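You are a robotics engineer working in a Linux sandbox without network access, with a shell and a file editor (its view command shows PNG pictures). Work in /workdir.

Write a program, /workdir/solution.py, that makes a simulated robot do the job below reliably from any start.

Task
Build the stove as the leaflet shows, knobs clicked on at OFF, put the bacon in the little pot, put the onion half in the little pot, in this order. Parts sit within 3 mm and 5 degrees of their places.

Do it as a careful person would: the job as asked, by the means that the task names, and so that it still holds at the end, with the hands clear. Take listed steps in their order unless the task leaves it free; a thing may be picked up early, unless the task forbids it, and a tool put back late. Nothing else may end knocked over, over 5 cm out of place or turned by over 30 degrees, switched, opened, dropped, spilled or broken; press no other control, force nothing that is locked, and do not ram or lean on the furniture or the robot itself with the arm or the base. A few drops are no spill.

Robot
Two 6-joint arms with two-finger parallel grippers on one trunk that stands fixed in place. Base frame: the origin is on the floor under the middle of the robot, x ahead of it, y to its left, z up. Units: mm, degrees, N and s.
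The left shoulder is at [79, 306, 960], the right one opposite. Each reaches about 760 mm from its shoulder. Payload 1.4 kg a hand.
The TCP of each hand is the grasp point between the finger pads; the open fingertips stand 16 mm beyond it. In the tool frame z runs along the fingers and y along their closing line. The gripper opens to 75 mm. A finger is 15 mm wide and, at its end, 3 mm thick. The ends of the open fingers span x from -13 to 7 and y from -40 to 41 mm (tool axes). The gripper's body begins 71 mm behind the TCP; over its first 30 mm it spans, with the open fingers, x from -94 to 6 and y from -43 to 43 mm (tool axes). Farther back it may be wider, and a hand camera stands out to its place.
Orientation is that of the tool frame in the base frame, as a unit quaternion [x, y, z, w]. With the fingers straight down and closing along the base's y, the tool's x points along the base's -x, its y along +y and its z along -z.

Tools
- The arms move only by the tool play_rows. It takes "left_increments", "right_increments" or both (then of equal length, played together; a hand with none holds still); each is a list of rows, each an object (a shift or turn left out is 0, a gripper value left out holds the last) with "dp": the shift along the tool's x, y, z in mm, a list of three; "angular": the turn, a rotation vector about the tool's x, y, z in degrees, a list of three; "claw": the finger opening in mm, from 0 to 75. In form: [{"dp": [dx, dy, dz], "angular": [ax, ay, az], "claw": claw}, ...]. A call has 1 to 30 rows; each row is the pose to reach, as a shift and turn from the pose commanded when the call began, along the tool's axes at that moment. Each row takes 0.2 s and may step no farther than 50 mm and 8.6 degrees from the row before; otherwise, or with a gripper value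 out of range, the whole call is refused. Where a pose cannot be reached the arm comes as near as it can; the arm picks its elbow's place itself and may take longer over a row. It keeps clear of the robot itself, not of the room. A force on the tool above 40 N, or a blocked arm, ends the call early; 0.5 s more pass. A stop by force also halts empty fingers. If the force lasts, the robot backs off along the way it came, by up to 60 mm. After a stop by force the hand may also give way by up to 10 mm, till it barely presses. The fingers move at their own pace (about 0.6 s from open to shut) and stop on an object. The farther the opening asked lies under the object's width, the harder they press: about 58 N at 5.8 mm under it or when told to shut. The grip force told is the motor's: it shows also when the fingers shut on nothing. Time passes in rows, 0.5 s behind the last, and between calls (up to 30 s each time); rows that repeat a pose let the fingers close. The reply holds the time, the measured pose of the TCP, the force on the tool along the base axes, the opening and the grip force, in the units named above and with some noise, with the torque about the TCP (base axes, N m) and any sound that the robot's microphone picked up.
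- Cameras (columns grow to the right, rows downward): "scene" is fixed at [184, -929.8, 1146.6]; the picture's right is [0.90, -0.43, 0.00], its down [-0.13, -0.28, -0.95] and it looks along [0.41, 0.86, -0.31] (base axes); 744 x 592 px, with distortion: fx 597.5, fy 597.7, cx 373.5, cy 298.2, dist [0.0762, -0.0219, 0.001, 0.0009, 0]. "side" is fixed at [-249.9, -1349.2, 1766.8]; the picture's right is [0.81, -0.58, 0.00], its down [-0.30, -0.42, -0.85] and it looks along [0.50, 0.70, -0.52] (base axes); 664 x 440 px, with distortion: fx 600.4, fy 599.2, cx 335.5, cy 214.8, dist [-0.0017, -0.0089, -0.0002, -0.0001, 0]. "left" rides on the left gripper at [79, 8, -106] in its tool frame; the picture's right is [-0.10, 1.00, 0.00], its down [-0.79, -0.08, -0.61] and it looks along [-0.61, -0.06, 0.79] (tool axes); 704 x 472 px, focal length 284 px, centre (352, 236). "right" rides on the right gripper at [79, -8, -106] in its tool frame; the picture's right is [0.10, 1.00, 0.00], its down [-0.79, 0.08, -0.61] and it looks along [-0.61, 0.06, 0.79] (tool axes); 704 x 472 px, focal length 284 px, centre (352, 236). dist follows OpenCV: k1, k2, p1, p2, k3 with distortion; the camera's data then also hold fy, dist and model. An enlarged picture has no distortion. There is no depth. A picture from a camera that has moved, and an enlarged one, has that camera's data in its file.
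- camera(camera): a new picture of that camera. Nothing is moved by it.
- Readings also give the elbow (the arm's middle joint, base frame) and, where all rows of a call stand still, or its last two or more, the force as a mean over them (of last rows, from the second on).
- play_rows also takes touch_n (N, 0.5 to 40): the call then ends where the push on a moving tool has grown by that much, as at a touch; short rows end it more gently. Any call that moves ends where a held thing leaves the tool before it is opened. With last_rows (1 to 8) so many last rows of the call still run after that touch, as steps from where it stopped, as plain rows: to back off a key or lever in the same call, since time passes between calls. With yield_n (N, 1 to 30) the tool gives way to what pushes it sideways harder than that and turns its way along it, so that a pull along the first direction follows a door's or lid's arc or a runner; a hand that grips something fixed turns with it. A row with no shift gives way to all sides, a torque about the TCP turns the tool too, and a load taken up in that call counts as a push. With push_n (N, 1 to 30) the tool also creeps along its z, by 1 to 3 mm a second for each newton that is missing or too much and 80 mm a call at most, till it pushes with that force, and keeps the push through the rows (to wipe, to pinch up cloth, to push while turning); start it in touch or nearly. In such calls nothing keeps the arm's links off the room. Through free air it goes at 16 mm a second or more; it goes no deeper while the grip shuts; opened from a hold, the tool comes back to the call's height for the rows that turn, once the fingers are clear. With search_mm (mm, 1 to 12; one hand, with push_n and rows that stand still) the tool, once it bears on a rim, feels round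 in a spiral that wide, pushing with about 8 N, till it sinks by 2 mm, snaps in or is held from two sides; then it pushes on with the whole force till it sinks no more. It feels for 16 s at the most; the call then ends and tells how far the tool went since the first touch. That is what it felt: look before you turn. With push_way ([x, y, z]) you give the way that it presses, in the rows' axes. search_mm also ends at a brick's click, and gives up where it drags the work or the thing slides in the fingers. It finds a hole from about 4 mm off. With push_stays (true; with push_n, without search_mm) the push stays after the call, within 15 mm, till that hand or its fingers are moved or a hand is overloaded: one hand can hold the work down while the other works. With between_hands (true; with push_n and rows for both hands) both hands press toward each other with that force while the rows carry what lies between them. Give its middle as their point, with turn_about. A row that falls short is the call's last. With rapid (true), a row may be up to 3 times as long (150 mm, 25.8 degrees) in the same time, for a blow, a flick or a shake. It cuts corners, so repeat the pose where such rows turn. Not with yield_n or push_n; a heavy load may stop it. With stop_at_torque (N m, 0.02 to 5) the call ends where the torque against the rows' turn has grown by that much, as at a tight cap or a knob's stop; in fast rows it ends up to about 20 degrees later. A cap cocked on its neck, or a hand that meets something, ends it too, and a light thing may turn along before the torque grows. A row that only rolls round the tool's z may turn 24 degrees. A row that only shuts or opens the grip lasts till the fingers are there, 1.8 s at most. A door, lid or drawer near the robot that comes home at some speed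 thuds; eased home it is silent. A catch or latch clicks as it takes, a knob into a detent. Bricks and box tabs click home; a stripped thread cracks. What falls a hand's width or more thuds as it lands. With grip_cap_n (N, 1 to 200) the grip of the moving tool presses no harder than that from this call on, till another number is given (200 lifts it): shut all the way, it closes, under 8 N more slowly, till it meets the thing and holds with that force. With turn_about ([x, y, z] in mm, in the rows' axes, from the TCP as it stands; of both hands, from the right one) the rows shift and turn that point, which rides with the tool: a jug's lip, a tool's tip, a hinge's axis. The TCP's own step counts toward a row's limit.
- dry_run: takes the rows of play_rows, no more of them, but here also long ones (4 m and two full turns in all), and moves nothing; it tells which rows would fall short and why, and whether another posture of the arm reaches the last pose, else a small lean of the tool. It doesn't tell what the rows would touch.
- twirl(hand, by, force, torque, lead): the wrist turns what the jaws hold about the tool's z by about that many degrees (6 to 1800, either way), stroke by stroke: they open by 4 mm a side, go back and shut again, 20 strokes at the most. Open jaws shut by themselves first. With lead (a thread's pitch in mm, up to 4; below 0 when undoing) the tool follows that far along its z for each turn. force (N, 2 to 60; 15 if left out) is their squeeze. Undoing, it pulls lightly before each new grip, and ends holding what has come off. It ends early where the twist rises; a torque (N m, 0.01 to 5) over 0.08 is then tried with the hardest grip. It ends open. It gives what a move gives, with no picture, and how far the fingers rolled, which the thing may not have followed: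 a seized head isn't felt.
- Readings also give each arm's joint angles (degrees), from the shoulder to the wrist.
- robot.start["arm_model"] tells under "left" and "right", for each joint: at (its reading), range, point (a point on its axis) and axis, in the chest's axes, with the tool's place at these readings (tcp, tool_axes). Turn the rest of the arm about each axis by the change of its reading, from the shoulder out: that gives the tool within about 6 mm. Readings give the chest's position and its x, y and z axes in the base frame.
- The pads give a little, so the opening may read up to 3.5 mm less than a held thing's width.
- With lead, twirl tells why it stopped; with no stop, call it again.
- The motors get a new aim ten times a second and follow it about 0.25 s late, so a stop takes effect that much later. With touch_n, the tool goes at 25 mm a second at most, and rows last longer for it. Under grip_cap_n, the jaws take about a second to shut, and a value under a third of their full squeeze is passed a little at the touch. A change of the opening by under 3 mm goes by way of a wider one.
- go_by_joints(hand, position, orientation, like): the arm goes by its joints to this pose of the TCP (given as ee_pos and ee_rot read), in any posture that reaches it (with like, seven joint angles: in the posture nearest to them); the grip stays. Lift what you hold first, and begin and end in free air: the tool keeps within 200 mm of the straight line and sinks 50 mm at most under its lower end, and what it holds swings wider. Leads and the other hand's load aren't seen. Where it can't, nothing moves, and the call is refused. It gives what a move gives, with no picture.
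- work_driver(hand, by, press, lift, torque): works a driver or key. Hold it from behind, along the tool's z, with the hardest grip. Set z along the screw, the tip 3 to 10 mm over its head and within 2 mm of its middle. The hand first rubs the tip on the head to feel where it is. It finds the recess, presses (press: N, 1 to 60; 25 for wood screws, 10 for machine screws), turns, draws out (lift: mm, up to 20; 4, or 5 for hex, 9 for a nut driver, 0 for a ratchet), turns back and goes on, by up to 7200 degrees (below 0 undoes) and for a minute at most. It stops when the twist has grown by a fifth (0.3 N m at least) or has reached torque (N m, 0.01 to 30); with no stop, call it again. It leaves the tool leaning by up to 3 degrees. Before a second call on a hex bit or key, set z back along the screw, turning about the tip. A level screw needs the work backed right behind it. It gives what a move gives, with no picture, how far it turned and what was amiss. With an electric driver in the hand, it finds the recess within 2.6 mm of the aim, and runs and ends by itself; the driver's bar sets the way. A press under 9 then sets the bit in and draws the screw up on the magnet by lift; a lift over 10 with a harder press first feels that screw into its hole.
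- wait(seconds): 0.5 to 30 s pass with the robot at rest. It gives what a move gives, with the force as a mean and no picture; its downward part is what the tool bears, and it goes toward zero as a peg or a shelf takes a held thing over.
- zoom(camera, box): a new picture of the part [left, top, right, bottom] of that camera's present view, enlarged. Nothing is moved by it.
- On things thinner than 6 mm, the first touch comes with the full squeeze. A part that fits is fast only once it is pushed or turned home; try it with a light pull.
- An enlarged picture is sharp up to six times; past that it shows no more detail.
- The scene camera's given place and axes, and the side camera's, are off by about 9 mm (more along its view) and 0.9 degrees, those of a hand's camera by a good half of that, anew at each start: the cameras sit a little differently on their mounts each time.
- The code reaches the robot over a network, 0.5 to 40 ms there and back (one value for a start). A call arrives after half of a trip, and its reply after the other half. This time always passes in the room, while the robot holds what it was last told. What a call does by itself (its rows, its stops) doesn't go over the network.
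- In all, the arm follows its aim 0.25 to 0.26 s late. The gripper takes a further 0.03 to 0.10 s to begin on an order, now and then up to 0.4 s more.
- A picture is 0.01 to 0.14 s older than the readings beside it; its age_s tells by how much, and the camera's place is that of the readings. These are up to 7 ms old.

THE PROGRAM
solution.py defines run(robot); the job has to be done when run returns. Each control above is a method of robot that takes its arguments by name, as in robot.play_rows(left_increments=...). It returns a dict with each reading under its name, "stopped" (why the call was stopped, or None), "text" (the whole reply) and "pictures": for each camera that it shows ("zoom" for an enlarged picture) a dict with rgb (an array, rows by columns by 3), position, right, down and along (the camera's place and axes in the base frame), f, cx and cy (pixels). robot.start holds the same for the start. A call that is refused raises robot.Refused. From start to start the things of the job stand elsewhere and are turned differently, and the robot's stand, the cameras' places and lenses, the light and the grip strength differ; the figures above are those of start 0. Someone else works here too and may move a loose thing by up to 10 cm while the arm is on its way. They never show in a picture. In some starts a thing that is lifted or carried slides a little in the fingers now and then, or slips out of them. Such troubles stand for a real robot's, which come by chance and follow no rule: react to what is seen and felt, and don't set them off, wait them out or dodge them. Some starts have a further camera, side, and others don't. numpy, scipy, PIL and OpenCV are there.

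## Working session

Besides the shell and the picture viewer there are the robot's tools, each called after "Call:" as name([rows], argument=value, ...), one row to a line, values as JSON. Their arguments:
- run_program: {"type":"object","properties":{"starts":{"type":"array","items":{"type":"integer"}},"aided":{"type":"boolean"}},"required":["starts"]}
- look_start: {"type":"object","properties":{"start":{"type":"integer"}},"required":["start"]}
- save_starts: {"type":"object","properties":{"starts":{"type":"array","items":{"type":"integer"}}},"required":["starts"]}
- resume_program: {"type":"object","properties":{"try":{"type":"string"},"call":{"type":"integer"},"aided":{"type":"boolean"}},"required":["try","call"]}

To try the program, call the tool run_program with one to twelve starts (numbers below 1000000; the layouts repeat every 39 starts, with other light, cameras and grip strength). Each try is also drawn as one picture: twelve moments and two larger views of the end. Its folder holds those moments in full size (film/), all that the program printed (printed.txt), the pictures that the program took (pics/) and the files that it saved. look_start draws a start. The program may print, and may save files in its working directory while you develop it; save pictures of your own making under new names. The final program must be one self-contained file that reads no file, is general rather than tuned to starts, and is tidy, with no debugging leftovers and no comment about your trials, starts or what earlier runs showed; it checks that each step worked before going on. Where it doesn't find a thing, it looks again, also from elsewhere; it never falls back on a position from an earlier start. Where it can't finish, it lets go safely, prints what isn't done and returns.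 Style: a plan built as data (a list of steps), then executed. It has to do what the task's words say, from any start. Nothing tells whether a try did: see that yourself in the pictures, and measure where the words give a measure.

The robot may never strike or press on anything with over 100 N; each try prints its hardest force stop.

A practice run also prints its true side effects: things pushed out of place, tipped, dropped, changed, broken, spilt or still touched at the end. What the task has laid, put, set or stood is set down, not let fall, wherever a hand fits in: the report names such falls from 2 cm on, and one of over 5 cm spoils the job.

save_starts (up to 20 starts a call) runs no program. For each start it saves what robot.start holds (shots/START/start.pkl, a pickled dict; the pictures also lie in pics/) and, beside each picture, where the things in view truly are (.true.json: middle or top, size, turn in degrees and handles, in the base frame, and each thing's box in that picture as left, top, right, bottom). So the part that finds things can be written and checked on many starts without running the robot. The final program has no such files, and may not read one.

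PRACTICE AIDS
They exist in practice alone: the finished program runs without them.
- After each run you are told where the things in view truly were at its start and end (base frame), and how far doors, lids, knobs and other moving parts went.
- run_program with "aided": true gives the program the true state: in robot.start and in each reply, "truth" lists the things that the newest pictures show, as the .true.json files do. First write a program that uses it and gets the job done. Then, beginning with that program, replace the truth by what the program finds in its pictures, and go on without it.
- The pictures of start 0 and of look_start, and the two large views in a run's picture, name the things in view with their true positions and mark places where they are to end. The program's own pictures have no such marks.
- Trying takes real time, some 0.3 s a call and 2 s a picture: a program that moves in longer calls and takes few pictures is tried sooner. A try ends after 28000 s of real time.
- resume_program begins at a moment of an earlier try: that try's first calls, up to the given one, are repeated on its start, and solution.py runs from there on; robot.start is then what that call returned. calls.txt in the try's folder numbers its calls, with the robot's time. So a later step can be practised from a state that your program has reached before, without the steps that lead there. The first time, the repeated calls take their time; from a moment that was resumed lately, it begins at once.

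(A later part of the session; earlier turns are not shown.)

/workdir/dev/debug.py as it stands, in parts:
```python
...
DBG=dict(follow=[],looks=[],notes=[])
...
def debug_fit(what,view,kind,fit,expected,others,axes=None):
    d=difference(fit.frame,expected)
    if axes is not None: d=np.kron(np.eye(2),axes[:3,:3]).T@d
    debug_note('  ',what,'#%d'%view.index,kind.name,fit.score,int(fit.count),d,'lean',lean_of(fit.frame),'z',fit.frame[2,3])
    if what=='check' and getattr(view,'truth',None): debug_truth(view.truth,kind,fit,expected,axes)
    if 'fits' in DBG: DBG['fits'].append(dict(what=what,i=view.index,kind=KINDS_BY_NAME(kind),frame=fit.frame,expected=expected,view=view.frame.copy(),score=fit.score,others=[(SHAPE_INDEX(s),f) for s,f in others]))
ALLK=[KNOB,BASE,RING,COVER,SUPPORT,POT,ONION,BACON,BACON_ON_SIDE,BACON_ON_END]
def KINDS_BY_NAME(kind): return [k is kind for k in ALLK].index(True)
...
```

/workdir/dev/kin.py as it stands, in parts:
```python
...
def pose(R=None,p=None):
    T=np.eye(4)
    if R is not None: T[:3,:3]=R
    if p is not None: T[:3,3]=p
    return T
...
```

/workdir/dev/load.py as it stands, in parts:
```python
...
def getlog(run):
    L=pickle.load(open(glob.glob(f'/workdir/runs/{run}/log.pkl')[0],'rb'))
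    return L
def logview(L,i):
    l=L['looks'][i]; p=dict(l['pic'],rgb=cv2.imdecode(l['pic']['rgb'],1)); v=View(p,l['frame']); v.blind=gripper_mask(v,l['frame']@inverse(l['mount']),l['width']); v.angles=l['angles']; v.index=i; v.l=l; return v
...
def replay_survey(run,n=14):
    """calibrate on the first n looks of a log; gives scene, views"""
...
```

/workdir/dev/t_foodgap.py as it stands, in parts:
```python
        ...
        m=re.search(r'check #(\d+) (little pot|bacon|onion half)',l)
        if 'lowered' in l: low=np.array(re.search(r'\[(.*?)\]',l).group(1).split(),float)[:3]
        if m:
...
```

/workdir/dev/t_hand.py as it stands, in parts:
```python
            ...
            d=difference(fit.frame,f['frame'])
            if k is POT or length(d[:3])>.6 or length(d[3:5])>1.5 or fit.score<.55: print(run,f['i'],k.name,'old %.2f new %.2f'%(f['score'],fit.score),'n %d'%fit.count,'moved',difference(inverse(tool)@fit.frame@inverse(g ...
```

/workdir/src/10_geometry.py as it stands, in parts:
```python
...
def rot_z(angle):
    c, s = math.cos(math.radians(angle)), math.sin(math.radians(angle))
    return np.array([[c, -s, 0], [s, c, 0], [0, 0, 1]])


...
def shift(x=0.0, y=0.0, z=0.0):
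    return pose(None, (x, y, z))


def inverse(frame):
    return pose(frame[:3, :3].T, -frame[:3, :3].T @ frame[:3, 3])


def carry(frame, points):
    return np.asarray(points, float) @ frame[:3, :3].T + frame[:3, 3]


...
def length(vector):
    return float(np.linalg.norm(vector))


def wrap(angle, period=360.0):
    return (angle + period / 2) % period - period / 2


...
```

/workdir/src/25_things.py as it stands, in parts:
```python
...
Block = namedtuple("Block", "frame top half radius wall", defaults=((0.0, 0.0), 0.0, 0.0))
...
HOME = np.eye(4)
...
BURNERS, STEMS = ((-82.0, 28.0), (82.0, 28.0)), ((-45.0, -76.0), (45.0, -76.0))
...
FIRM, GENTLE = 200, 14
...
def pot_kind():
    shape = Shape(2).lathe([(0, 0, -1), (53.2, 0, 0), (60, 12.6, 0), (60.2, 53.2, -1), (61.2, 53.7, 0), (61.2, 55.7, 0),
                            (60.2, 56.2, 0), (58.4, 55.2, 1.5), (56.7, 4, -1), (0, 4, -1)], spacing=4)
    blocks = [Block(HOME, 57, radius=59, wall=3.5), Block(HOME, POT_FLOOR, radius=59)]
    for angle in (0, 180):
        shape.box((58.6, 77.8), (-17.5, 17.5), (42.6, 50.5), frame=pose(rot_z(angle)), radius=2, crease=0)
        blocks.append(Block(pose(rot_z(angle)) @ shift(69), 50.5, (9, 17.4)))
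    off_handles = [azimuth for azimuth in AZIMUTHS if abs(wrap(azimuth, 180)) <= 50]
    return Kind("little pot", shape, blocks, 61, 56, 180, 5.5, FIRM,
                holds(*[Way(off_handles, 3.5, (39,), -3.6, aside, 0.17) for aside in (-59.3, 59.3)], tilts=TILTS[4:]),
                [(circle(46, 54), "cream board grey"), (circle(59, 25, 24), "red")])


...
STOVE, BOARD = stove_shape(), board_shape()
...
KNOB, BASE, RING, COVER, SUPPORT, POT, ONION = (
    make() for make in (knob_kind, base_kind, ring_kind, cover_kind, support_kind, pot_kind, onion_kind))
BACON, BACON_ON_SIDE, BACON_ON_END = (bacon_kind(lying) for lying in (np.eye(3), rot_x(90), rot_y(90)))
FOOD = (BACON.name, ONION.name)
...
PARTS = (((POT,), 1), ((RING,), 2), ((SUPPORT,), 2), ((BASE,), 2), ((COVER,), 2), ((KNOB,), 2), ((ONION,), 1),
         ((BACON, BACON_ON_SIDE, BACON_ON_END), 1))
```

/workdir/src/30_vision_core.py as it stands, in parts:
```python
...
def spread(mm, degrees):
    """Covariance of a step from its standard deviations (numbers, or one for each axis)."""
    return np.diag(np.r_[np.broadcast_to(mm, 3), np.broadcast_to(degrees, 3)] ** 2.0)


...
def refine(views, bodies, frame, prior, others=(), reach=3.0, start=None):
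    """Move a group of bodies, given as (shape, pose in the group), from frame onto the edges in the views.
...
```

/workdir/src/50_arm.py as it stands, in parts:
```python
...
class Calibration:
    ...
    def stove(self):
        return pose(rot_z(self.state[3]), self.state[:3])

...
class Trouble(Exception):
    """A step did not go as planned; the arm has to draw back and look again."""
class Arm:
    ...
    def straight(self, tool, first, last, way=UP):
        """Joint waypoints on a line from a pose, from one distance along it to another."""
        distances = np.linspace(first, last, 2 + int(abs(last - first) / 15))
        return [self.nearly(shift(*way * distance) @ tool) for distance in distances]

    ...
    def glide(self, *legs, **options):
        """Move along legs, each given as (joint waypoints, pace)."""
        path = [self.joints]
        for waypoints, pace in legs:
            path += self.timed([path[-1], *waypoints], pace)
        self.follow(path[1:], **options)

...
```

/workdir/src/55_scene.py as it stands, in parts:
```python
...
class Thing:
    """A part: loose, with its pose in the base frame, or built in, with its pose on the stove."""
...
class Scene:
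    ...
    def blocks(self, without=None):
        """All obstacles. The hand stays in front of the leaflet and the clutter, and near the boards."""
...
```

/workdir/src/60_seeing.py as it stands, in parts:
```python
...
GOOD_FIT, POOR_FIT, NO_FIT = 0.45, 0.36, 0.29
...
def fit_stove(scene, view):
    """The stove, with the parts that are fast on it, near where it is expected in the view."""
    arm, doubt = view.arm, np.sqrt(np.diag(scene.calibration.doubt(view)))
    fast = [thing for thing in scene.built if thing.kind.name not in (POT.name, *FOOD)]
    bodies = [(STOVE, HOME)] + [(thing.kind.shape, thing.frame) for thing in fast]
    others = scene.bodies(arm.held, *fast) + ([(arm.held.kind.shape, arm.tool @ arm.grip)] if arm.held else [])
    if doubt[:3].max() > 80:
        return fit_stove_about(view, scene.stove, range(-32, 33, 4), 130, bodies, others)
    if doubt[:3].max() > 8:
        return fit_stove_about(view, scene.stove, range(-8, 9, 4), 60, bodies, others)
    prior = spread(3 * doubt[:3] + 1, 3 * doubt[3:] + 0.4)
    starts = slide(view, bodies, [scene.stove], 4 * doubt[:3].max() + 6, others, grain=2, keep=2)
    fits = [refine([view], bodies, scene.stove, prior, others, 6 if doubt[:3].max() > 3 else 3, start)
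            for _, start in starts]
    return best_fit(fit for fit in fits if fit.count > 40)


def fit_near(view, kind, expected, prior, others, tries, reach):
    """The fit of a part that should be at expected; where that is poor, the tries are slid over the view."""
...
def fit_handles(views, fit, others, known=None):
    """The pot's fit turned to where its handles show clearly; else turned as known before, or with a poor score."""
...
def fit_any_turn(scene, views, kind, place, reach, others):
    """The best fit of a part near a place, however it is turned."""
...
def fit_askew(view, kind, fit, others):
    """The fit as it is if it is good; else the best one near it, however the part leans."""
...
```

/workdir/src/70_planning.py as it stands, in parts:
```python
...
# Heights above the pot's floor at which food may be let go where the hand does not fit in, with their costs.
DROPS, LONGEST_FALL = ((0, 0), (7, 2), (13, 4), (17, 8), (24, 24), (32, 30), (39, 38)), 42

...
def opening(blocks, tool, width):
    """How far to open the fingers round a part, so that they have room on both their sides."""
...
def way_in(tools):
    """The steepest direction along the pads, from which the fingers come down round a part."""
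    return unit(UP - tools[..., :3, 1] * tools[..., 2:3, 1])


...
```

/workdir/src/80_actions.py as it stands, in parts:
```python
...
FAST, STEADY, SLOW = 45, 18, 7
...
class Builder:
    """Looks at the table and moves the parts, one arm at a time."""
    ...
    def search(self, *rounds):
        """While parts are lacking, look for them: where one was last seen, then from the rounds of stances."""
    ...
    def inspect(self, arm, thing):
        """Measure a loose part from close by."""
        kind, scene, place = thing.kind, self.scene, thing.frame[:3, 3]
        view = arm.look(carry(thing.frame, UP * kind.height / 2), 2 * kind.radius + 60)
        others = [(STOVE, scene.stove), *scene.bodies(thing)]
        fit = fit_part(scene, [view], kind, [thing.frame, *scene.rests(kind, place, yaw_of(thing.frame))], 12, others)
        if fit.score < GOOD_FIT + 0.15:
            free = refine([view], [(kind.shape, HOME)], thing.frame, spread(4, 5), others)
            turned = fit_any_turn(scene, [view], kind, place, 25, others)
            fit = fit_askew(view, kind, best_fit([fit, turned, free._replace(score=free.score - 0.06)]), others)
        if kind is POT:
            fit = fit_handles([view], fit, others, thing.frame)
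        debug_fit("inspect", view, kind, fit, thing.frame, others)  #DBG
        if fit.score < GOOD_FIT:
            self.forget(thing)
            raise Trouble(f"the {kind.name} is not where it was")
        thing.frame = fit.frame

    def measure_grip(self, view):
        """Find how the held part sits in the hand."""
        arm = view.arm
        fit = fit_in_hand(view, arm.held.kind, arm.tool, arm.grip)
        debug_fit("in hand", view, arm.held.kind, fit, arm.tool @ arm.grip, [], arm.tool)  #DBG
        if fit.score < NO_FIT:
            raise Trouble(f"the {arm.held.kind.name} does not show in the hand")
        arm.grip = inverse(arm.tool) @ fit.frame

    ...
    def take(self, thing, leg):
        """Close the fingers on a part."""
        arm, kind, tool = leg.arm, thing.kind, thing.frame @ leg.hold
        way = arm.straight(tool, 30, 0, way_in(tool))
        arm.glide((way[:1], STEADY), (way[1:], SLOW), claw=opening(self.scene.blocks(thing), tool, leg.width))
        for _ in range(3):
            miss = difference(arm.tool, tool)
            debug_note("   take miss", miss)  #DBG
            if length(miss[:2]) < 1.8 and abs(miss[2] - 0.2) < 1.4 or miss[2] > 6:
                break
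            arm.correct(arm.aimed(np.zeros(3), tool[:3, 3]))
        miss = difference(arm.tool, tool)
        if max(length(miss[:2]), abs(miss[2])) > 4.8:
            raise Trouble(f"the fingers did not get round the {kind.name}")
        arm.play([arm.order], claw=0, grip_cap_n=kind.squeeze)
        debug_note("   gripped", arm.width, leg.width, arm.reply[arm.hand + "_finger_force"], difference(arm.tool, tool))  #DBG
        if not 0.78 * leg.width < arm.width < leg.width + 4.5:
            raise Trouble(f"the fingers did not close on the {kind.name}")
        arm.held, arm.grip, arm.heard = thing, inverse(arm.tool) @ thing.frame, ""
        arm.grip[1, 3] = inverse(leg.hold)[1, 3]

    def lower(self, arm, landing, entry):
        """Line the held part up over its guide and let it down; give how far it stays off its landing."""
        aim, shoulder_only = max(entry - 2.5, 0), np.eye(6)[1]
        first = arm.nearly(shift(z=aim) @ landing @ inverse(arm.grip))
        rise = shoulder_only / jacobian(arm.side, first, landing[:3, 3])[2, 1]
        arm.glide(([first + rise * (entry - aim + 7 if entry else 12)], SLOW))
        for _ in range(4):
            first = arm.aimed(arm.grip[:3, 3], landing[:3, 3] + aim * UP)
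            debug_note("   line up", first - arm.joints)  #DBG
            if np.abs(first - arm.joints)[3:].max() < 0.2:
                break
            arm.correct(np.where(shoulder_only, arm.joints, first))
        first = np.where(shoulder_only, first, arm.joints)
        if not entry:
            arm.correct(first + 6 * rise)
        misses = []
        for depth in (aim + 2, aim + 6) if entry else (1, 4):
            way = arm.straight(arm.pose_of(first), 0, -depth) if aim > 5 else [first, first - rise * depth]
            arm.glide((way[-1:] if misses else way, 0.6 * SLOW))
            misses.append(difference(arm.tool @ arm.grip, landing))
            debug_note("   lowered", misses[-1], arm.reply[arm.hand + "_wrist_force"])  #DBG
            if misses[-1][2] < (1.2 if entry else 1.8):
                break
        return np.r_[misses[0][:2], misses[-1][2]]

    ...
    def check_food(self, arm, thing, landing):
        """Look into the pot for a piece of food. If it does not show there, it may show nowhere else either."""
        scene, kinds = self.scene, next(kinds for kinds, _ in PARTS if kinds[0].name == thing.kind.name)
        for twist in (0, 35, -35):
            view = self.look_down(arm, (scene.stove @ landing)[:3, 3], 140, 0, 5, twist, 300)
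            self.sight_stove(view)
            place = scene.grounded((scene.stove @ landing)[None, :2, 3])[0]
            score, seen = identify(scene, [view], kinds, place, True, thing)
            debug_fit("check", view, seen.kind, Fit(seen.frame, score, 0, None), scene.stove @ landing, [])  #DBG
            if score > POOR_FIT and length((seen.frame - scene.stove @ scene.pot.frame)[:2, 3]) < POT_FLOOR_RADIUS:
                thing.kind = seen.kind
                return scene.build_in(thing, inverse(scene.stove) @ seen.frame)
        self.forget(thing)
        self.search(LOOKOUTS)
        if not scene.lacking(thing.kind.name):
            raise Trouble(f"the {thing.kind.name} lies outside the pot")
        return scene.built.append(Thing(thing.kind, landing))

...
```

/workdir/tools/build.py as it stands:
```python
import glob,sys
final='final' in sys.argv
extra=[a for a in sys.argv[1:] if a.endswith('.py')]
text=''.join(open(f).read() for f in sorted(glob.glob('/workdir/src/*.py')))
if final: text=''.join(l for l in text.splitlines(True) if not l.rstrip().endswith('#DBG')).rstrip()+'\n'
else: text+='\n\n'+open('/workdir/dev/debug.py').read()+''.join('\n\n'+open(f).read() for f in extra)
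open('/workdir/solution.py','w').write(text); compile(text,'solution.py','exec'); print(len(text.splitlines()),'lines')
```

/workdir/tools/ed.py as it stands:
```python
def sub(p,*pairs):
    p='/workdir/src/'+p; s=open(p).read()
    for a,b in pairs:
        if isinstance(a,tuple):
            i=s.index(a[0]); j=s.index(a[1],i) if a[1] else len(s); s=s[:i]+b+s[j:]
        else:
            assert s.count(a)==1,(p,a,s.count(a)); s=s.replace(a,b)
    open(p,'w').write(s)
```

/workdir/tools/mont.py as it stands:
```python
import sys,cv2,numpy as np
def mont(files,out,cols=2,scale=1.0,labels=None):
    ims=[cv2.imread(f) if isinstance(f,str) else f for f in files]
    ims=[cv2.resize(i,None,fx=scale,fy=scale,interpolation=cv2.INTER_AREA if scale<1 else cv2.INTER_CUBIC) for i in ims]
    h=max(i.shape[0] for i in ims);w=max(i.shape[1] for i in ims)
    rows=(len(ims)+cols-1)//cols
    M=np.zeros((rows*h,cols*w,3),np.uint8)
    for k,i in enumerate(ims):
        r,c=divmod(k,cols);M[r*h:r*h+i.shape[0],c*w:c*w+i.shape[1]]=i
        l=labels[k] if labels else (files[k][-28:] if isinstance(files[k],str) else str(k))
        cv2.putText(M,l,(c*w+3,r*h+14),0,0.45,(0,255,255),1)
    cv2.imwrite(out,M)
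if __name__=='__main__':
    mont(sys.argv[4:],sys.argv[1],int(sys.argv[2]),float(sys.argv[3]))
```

```bash
cd /workdir && export OMP_NUM_THREADS=1 OPENBLAS_NUM_THREADS=1; cat > dev/t_x.py <<'EOF'
exec(open('/workdir/dev/load.py').read())
L=getlog('031_start25')
for f in L['follow']:
    if any(abs(f['clock']-t)<0.3 for t in (817.8,829.4,842.2,857.3)):
        print(f['clock'],'got-want',f['got']-f['want'],'ways',f['ways'],'order-got',f['order']-f['got'],'trim',f['trim']); 
        if f['clock']<820: print(f['path'][::2])
for n in (376,382): print(L['calls'][n][2]['text'][:900]); break
EOF
python dev/t_x.py; ls runs/031_start25/film; sed -n '425,432p' runs/031_start25/calls.txt | cut -c1-120
```

```text
817.8 got-want [ 0.04 -0.93  0.06  0.11  0.18  0.24] ways [ 0. -1.  1. -1.  1.  1.] order-got [-0.04 -0.79  0.68 -0.96  0.49  0.48] trim [0. 0. 0. 0. 0. 0.]
[[ 5.68 46.69 46.1  58.94 93.66  6.55]
 [ 5.69 45.84 52.58 53.61 93.92  6.96]
 [ 5.7  45.64 54.4  52.05 93.97  7.04]
 [ 5.69 45.47 57.65 48.97 93.97  7.04]
 [ 5.68 45.52 60.54 46.04 93.97  7.03]]
829.4 got-want [ 0.08 -1.15 -0.06 -0.02  0.06 -0.21] ways [-1. -1.  1. -1.  0. -1.] order-got [-0.38 -0.62  0.79 -0.83 -0.06 -0.51] trim [0. 0. 0. 0. 0. 0.]
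842.2 got-want [ 0.03 -1.46  0.06  0.16 -0.23 -0.27] ways [-1. -1.  1. -1. -1. -1.] order-got [-0.33 -0.27  0.66 -0.94 -0.44 -0.45] trim [0. 0. 0. 0. 0. 0.]
857.3 got-want [ 0.08 -1.18  0.27 -0.29  0.13 -0.23] ways [ 0. -1.  1. -1.  1. -1.] order-got [-0.08 -0.54  0.44 -0.48  0.54 -0.49] trim [0. 0. 0. 0. 0. 0.]
clock: 817.8
left_ee_pos: [567.8, 287.6, 898.0]
left_ee_rot: [-0.056, 0.979, 0.022, 0.197]
left_wrist_force: [2.3, 0.0, 0.0]
left_wrist_torque: [-0.03, 0.07, -0.03]
left_width: 33.0
left_finger_force: 0.0
left_joint angles: [2.2, 44.4, 0.0, 62.0, 51.1, 94.5, 7.8]
left_elbow: [262.8, 291.6, 1150.9]
right_ee_pos: [268.2, -429.8, 998.9]
right_ee_rot: [0.248, 0.969, -0.009, -0.017]
right_wrist_force: [1.3, -0.1, 0.2]
right_wrist_torque: [0.02, 0.03, 0.0]
right_width: 74.9
right_finger_force: 0.1
right_joint angles: [-30.6, 5.2, 0.0, 95.2, 81.1, 91.5, -2.0]
right_elbow: [96.6, -323.0, 1223.1]
left joints allow a turn about the tool's z of: [130.0, -110.0]
chest position: [-0.1, 0.1, 959.8]
chest axes: [[1.0, 0.0, 0.0], [0.0, 1.0, 0.0], [0.0, 0.0, 1.0]]
00_0s.png
01_33s.png
02_71s.png
03_122s.png
04_153s.png
05_218s.png
06_273s.png
07_389s.png
08_483s.png
09_682s.png
10_806s.png
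11_938s.png
425 915.9 s play_rows
426 918.0 s play_rows
427 919.0 s play_rows
428 919.9 s play_rows
429 922.4 s play_rows
430 923.5 s play_rows
431 927.1 s play_rows
432 927.1 s zoom
```

```bash
cd /workdir && export OMP_NUM_THREADS=1 OPENBLAS_NUM_THREADS=1; (python dev/t_plan.py 0 1 2 3 4 5 6 7 8 9 c99 > view/plan_a1.txt & python dev/t_plan.py 10 11 12 13 14 15 16 17 18 19 c99 > view/plan_a2.txt; wait); cd tools && python - <<'EOF'
from ed import sub
sub('80_actions.py',
('''            free = refine([view], [(kind.shape, HOME)], thing.frame, spread(4, 5), others)
''','''            free = fit_near(view, kind, thing.frame, spread(4, 5), others, [thing.frame], 25)
'''),
('''        if kind is POT:
            fit = fit_handles([view], fit, others, thing.frame)
        debug_fit("inspect"''','''        for other in ways_of_lying(kind):
            if other is not thing.kind and fit.score < GOOD_FIT + 0.15:
                turned = fit_askew(view, other, fit_any_turn(scene, [view], other, place, 25, others), others)
                kind, fit = (other, turned) if turned.score > fit.score + 0.03 else (kind, fit)
        if kind is POT:
            fit = fit_handles([view], fit, others, thing.frame)
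        debug_fit("inspect"'''),
('''            raise Trouble(f"the {kind.name} is not where it was")
        thing.frame = fit.frame
''','''            raise Trouble(f"the {kind.name} is not where it was")
        thing.kind, thing.frame = kind, fit.frame
'''),
('''        if fit.score < NO_FIT:
            raise Trouble(f"the {arm.held.kind.name} does not show in the hand")''','''        if fit.score < GOOD_FIT:
            raise Trouble(f"the {arm.held.kind.name} does not show in the hand as it was taken")'''),
('''        """Close the fingers on a part."""
        arm, kind, tool = leg.arm, thing.kind, thing.frame @ leg.hold
        way = arm.straight(tool, 30, 0, way_in(tool))
        arm.glide((way[:1], STEADY), (way[1:], SLOW), claw=opening(self.scene.blocks(thing), tool, leg.width))
        for _ in range(3):
''','''        """Close the fingers on a part. A flat one is taken as deep as can be, as little of it meets the pads."""
        arm, kind, tool = leg.arm, thing.kind, thing.frame @ leg.hold
        claw = opening(self.scene.blocks(thing), tool, leg.width)
        tool = shift(z=-1.0 if kind.height < 20 else 0.0) @ tool
        way = arm.straight(tool, 30, 0, way_in(tool))
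        arm.glide((way[:1], STEADY), (way[1:], SLOW), claw=claw, grip_cap_n=FIRM)
        for corrections in range(3):
'''),
('''abs(miss[2] - 0.2) < 1.4 or miss[2] > 6:''','''abs(miss[2] - 0.2) < 1.4 or miss[2] > 6 and corrections:'''),
('''            if misses[-1][2] < (1.2 if entry else 1.8):''','''            if misses[-1][2] < (5.0 if arm.held.kind.name in FOOD else 1.2 if entry else 1.8):'''),
('''        scene, kinds = self.scene, next(kinds for kinds, _ in PARTS if kinds[0].name == thing.kind.name)
''','''        scene, kinds = self.scene, ways_of_lying(thing.kind)
'''))
sub('25_things.py',
('''         ((BACON, BACON_ON_SIDE, BACON_ON_END), 1))
''','''         ((BACON, BACON_ON_SIDE, BACON_ON_END), 1))


def ways_of_lying(kind):
    return next(kinds for kinds, _ in PARTS if kinds[0].name == kind.name)
'''),
('blocks = [Block(HOME, 57, radius=59, wall=3.5)','blocks = [Block(HOME, 59, radius=59, wall=5.5)'))
sub('70_planning.py',
('((0, 0), (7, 2), (13, 4), (17, 8), (24, 24), (32, 30), (39, 38)), 42','((4, 0), (9, 1), (14, 3), (18, 7), (25, 26), (32, 32), (39, 40)), 42'))
EOF
cd .. && (python dev/t_plan.py 0 1 2 3 4 5 6 7 8 9 c99 > view/plan_b1.txt & python dev/t_plan.py 10 11 12 13 14 15 16 17 18 19 c99 > view/plan_b2.txt; wait); paste -d'\n' <(cat view/plan_a[12].txt) <(cat view/plan_b[12].txt) | sed 's/ e[0-9]*\/[0-9]*//g; s/ @[-0-9,]*//g; s/ [0-9]*s / /'
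```

```text
0 bac:R23 t-44 g14/4 l18 d14 | hal:R42 t-50 g2/3 d32
0 bac:R22 t-41 g14/4 l18 d16 | hal:R50 t-37 g2/3 l18 d39
1 bac:R11 t-44 g8/5 d-0 | hal:R29 t-22 g3/2 l18 d24
1 bac:R11 t-44 g8/7 d4 | hal:R25 t-16 g3/2>L14 t-44 g3/3 d14
2 bac:L13 t-47 g7/5 d-0 | hal:R19 t-8 g2/2>L8 t-8 g2/4 d7
2 bac:L13 t-47 g7/5 d4 | hal:R18 t-8 g2/2>L7 t-0 g2/4 d9
3 bac:L7 t-33 g9/3 d-0 | hal:L13 t-22 g4/3 d13
3 bac:L7 t-37 g9/3 d4 | hal:L17 t-22 g2/2 d18
4 bac:L6 t-41 g8/8 d-0 | hal:R28 t-8 g2/2>L16 t-28 g2/2 d17
4 bac:L6 t-41 g8/8 d4 | hal:R39 t-16 g2/2>L28 t-0 g2/3 l36 d31
5 bac:L5 t-28 g9/4 d-0 | hal:L16 t-28 g2/2 d17
5 bac:L6 t-33 g9/4 d4 | hal:R21 t-8 g2/2>L10 t-16 g4/3 d14
6 bac:L9 t-44 g5/5 d-0 | hal:L33 t-37 g4/3 d24
6 bac:L9 t-44 g5/5 d4 | hal:L40 t-37 g2/3 d32
7 bac:R12 t-44 g8/5 d-0 | hal:R29 t-22 g2/2 l18 d24
7 bac:R11 t-44 g8/7 d4 | hal:L15 t-47 g2/4 d14
8 bac:L7 t-37 g8/7 d-0 | hal:R17 t-44 g3/3 d7
8 bac:L7 t-41 g8/8 d4 | hal:R17 t-47 g2/4 d14
9 bac:L6 t-41 g8/7 d-0 | hal:R20 t-0 g2/2>L9 t-16 g2/2 d7
9 bac:L6 t-41 g8/5 d4 | hal:R22 t-0 g2/2>L11 t-16 g4/3 d14
10 bac:L5 t-33 g8/6 d-0 | hal:R19 t-8 g2/2>L8 t-8 g2/4 d7
10 bac:L6 t-33 g8/4 d4 | hal:R18 t-8 g2/2>L7 t-0 g2/4 d9
11 bac:L6 t-37 g10/5 d-0 | hal:L9 t-16 g2/2 d7
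11 bac:L7 t-37 g10/3 d4 | hal:L8 t-8 g2/3 d9
12 bac:R18 t19 g4/8>L6 t-33 g8/6 d-0 | hal:R14 t-16 g2/2 d7
12 bac:R18 t19 g4/8>L6 t-33 g8/4 d4 | hal:R18 t-8 g2/2>L7 t-8 g2/3 d9
13 bac:R11 t-44 g8/6 d-0 | hal:R20 t-8 g2/2>L9 t-0 g2/4 d7
13 bac:R11 t-44 g8/7 d4 | hal:R19 t-8 g2/2>L8 t-0 g2/4 d9
14 bac:L6 t-41 g8/7 d-0 | hal:R27 t-8 g2/2>L16 t-28 g2/2 d17
14 bac:L6 t-41 g8/5 d4 | hal:R40 t-8 g2/2>L28 t-16 g2/2 l18 d25
15 bac:L6 t-28 g8/3 d-0 | hal:L9 t-16 g2/2 d7
15 bac:L6 t-33 g8/4 d4 | hal:L10 t-16 g4/3 d14
16 bac:R16 t-0 g8/8>R6 t-33 g8/6 d-0 | hal:R11 t-16 g2/2 d7
16 bac:R16 t-0 g8/8>R6 t-33 g8/4 d4 | hal:R12 t-16 g4/3 d14
17 bac:L6 t-33 g8/6 d-0 | hal:R19 t-8 g2/2>L8 t-8 g2/4 d7
17 bac:L6 t-33 g8/4 d4 | hal:R18 t-8 g2/2>L7 t-0 g2/4 d9
18 bac:L6 t-33 g8/3 d-0 | hal:R19 t-0 g2/2>L8 t-8 g2/4 d7
18 bac:L7 t-37 g8/3 d4 | hal:R18 t-0 g2/2>L7 t-8 g2/3 d9
19 bac:L8 t-44 g9/5 d-0 | hal:L13 t-22 g4/3 d13
19 bac:L8 t-44 g9/5 d4 | hal:L18 t-22 g4/2 d14
```

```bash
cd /workdir && export OMP_NUM_THREADS=1 OPENBLAS_NUM_THREADS=1; sed -i 's/Block(HOME, 59, radius=59, wall=5.5)/Block(HOME, 58, radius=59, wall=4.5)/' src/25_things.py; (python dev/t_plan.py 0 1 2 3 4 5 6 7 8 9 c99 > view/plan_b1.txt & python dev/t_plan.py 10 11 12 13 14 15 16 17 18 19 c99 > view/plan_b2.txt; wait); cat view/plan_b[12].txt | sed 's/ e[0-9]*\/[0-9]*//g; s/ @[-0-9,]*//g; s/ [0-9]*s / /; s/bac.*| //' | paste - - ; cat > dev/t_x.py <<'EOF'
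exec(open('/workdir/dev/load.py').read())
class A: pass
for run,idx in (('031_start25',(59,62,69,76)),('028_start2',(97,)),('030_start44',(42,)),('031_start23',(41,))):
  try: L=getlog(run)
  except Exception: continue
  sc,_=replay_survey(run); SH=[k.shape for k in ALLK]+[STOVE,BOARD]
  bs=[np.array(re.search(r'\[(.*?)\]',n).group(1).split(),float) for n in L['notes'] if n.startswith('board')]
  sc.boards=[shift(*(b+sc.stove[:3,3])) for b in bs]
  for i in idx:
    v=logview(L,i); f=[f for f in L['fits'] if f['i']==i][-1]; v.frame=f['view']; t=Thing(ALLK[f['kind']],f['expected']); sc.loose=[t]
    b=Builder.__new__(Builder); b.scene=sc; b.given_up=[]; arm=A(); arm.look=lambda *a:v; DBG['echo']=1; t0=time.time()
    try: b.inspect(arm,t); print(run,i,'old %.2f'%f['score'],KINDS_BY_NAME(t.kind),t.frame[:3,3],'%.1fs'%(time.time()-t0))
    except Trouble as e: print(e)
EOF
python dev/t_x.py | sed 's/  */ /g'
```

```text
0 hal:R48 t-50 g2/2 d32	1 hal:R24 t-16 g3/2>L13 t-44 g3/3 d9
2 hal:R18 t-8 g2/2>L6 t-0 g2/6 d9	3 hal:L12 t-22 g4/3 d14
4 hal:R34 t-8 g2/2>L23 t-16 g2/3 l18 d25	5 hal:R21 t-8 g2/2>L10 t-16 g4/4 d14
6 hal:L35 t-37 g4/3 d25	7 hal:L14 t-44 g3/3 d9
8 hal:R16 t-44 g3/3 d9	9 hal:R22 t-0 g2/2>L11 t-16 g4/4 d14
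10 hal:R18 t-8 g2/2>L6 t-0 g2/6 d9	11 hal:L8 t-8 g2/4 d9
12 hal:R14 t-22 g4/3 d14	13 hal:R19 t-8 g2/2>L8 t-0 g2/6 d9
14 hal:R34 t-8 g2/2>L22 t-28 g2/1 d18	15 hal:L10 t-16 g4/4 d14
16 hal:R12 t-16 g4/4 d14	17 hal:R18 t-8 g2/2>L6 t-0 g2/6 d9
18 hal:R18 t-0 g2/2>L7 t-8 g2/4 d9	19 hal:L12 t-22 g4/3 d14
 inspect #59 bacon 0.69 213 [-10.85 -17.8 4.12 0.55 -1.19 -2.41] lean 21.14 z 748.06
031_start25 59 old 0.44 7 [ 325.26 -219.06 748.06] 0.3s
 inspect #62 bacon 0.47 223 [ 20.72 -50.83 -1.34 -0.35 0.03 -90.01] lean 0.29 z 742.32
031_start25 62 old 0.47 9 [ 505.34 -589.71 742.32] 1.8s
 inspect #69 bacon 0.40 240 [ -1.31 -4.32 -6.45 5.49 -15.74 -168.06] lean 11.13 z 736.33
the bacon is not where it was
 inspect #76 bacon 0.45 195 [ 8.31 -4.3 4.71 36.06 15.41 -84.73] lean 34.79 z 747.67
031_start25 76 old 0.50 8 [ 323.14 -184.12 747.67] 1.8s
 inspect #42 pan support 0.50 384 [ 0.42 -1.03 4.19 0.02 -0.53 -0.18] lean 6.69 z 751.77
030_start44 42 old 0.50 4 [375.51 701.53 751.77] 1.1s
 inspect #41 pan support 0.54 271 [-1.2 2.06 1.41 0.21 0.06 -0.07] lean 7.21 z 751.94
031_start23 41 old 0.54 4 [289.71 553.66 751.94] 1.1s
```

```bash
cd /workdir && python tools/build.py && cat > tools/endchk.py <<'EOF'
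"""end state by the last truths that the aided looks logged"""
exec(open('/workdir/dev/load.py').read())
for d in sorted(sum((glob.glob(f'/workdir/runs/{p}') for p in sys.argv[1:]),[])):
    run=d.split('/')[-1]; L=getlog(run); out=[]
    T=L['looks'][-1]['truth'] or []
    st=[t for t in T if t['name']=='table stove']; p=[t for t in T if t['name']=='little pot']
    if st and p:
        S=pose(rot_z(st[0]['yaw']),(*st[0]['centre'][:2],792)); off=carry(inverse(S),p[0]['centre'])[:2]-BURNERS[1]
        print(run,'pot',off,'%.1f'%length(off),'yaw',wrap(p[0]['yaw']-st[0]['yaw'],180))
EOF
```

```text
2193 lines
```

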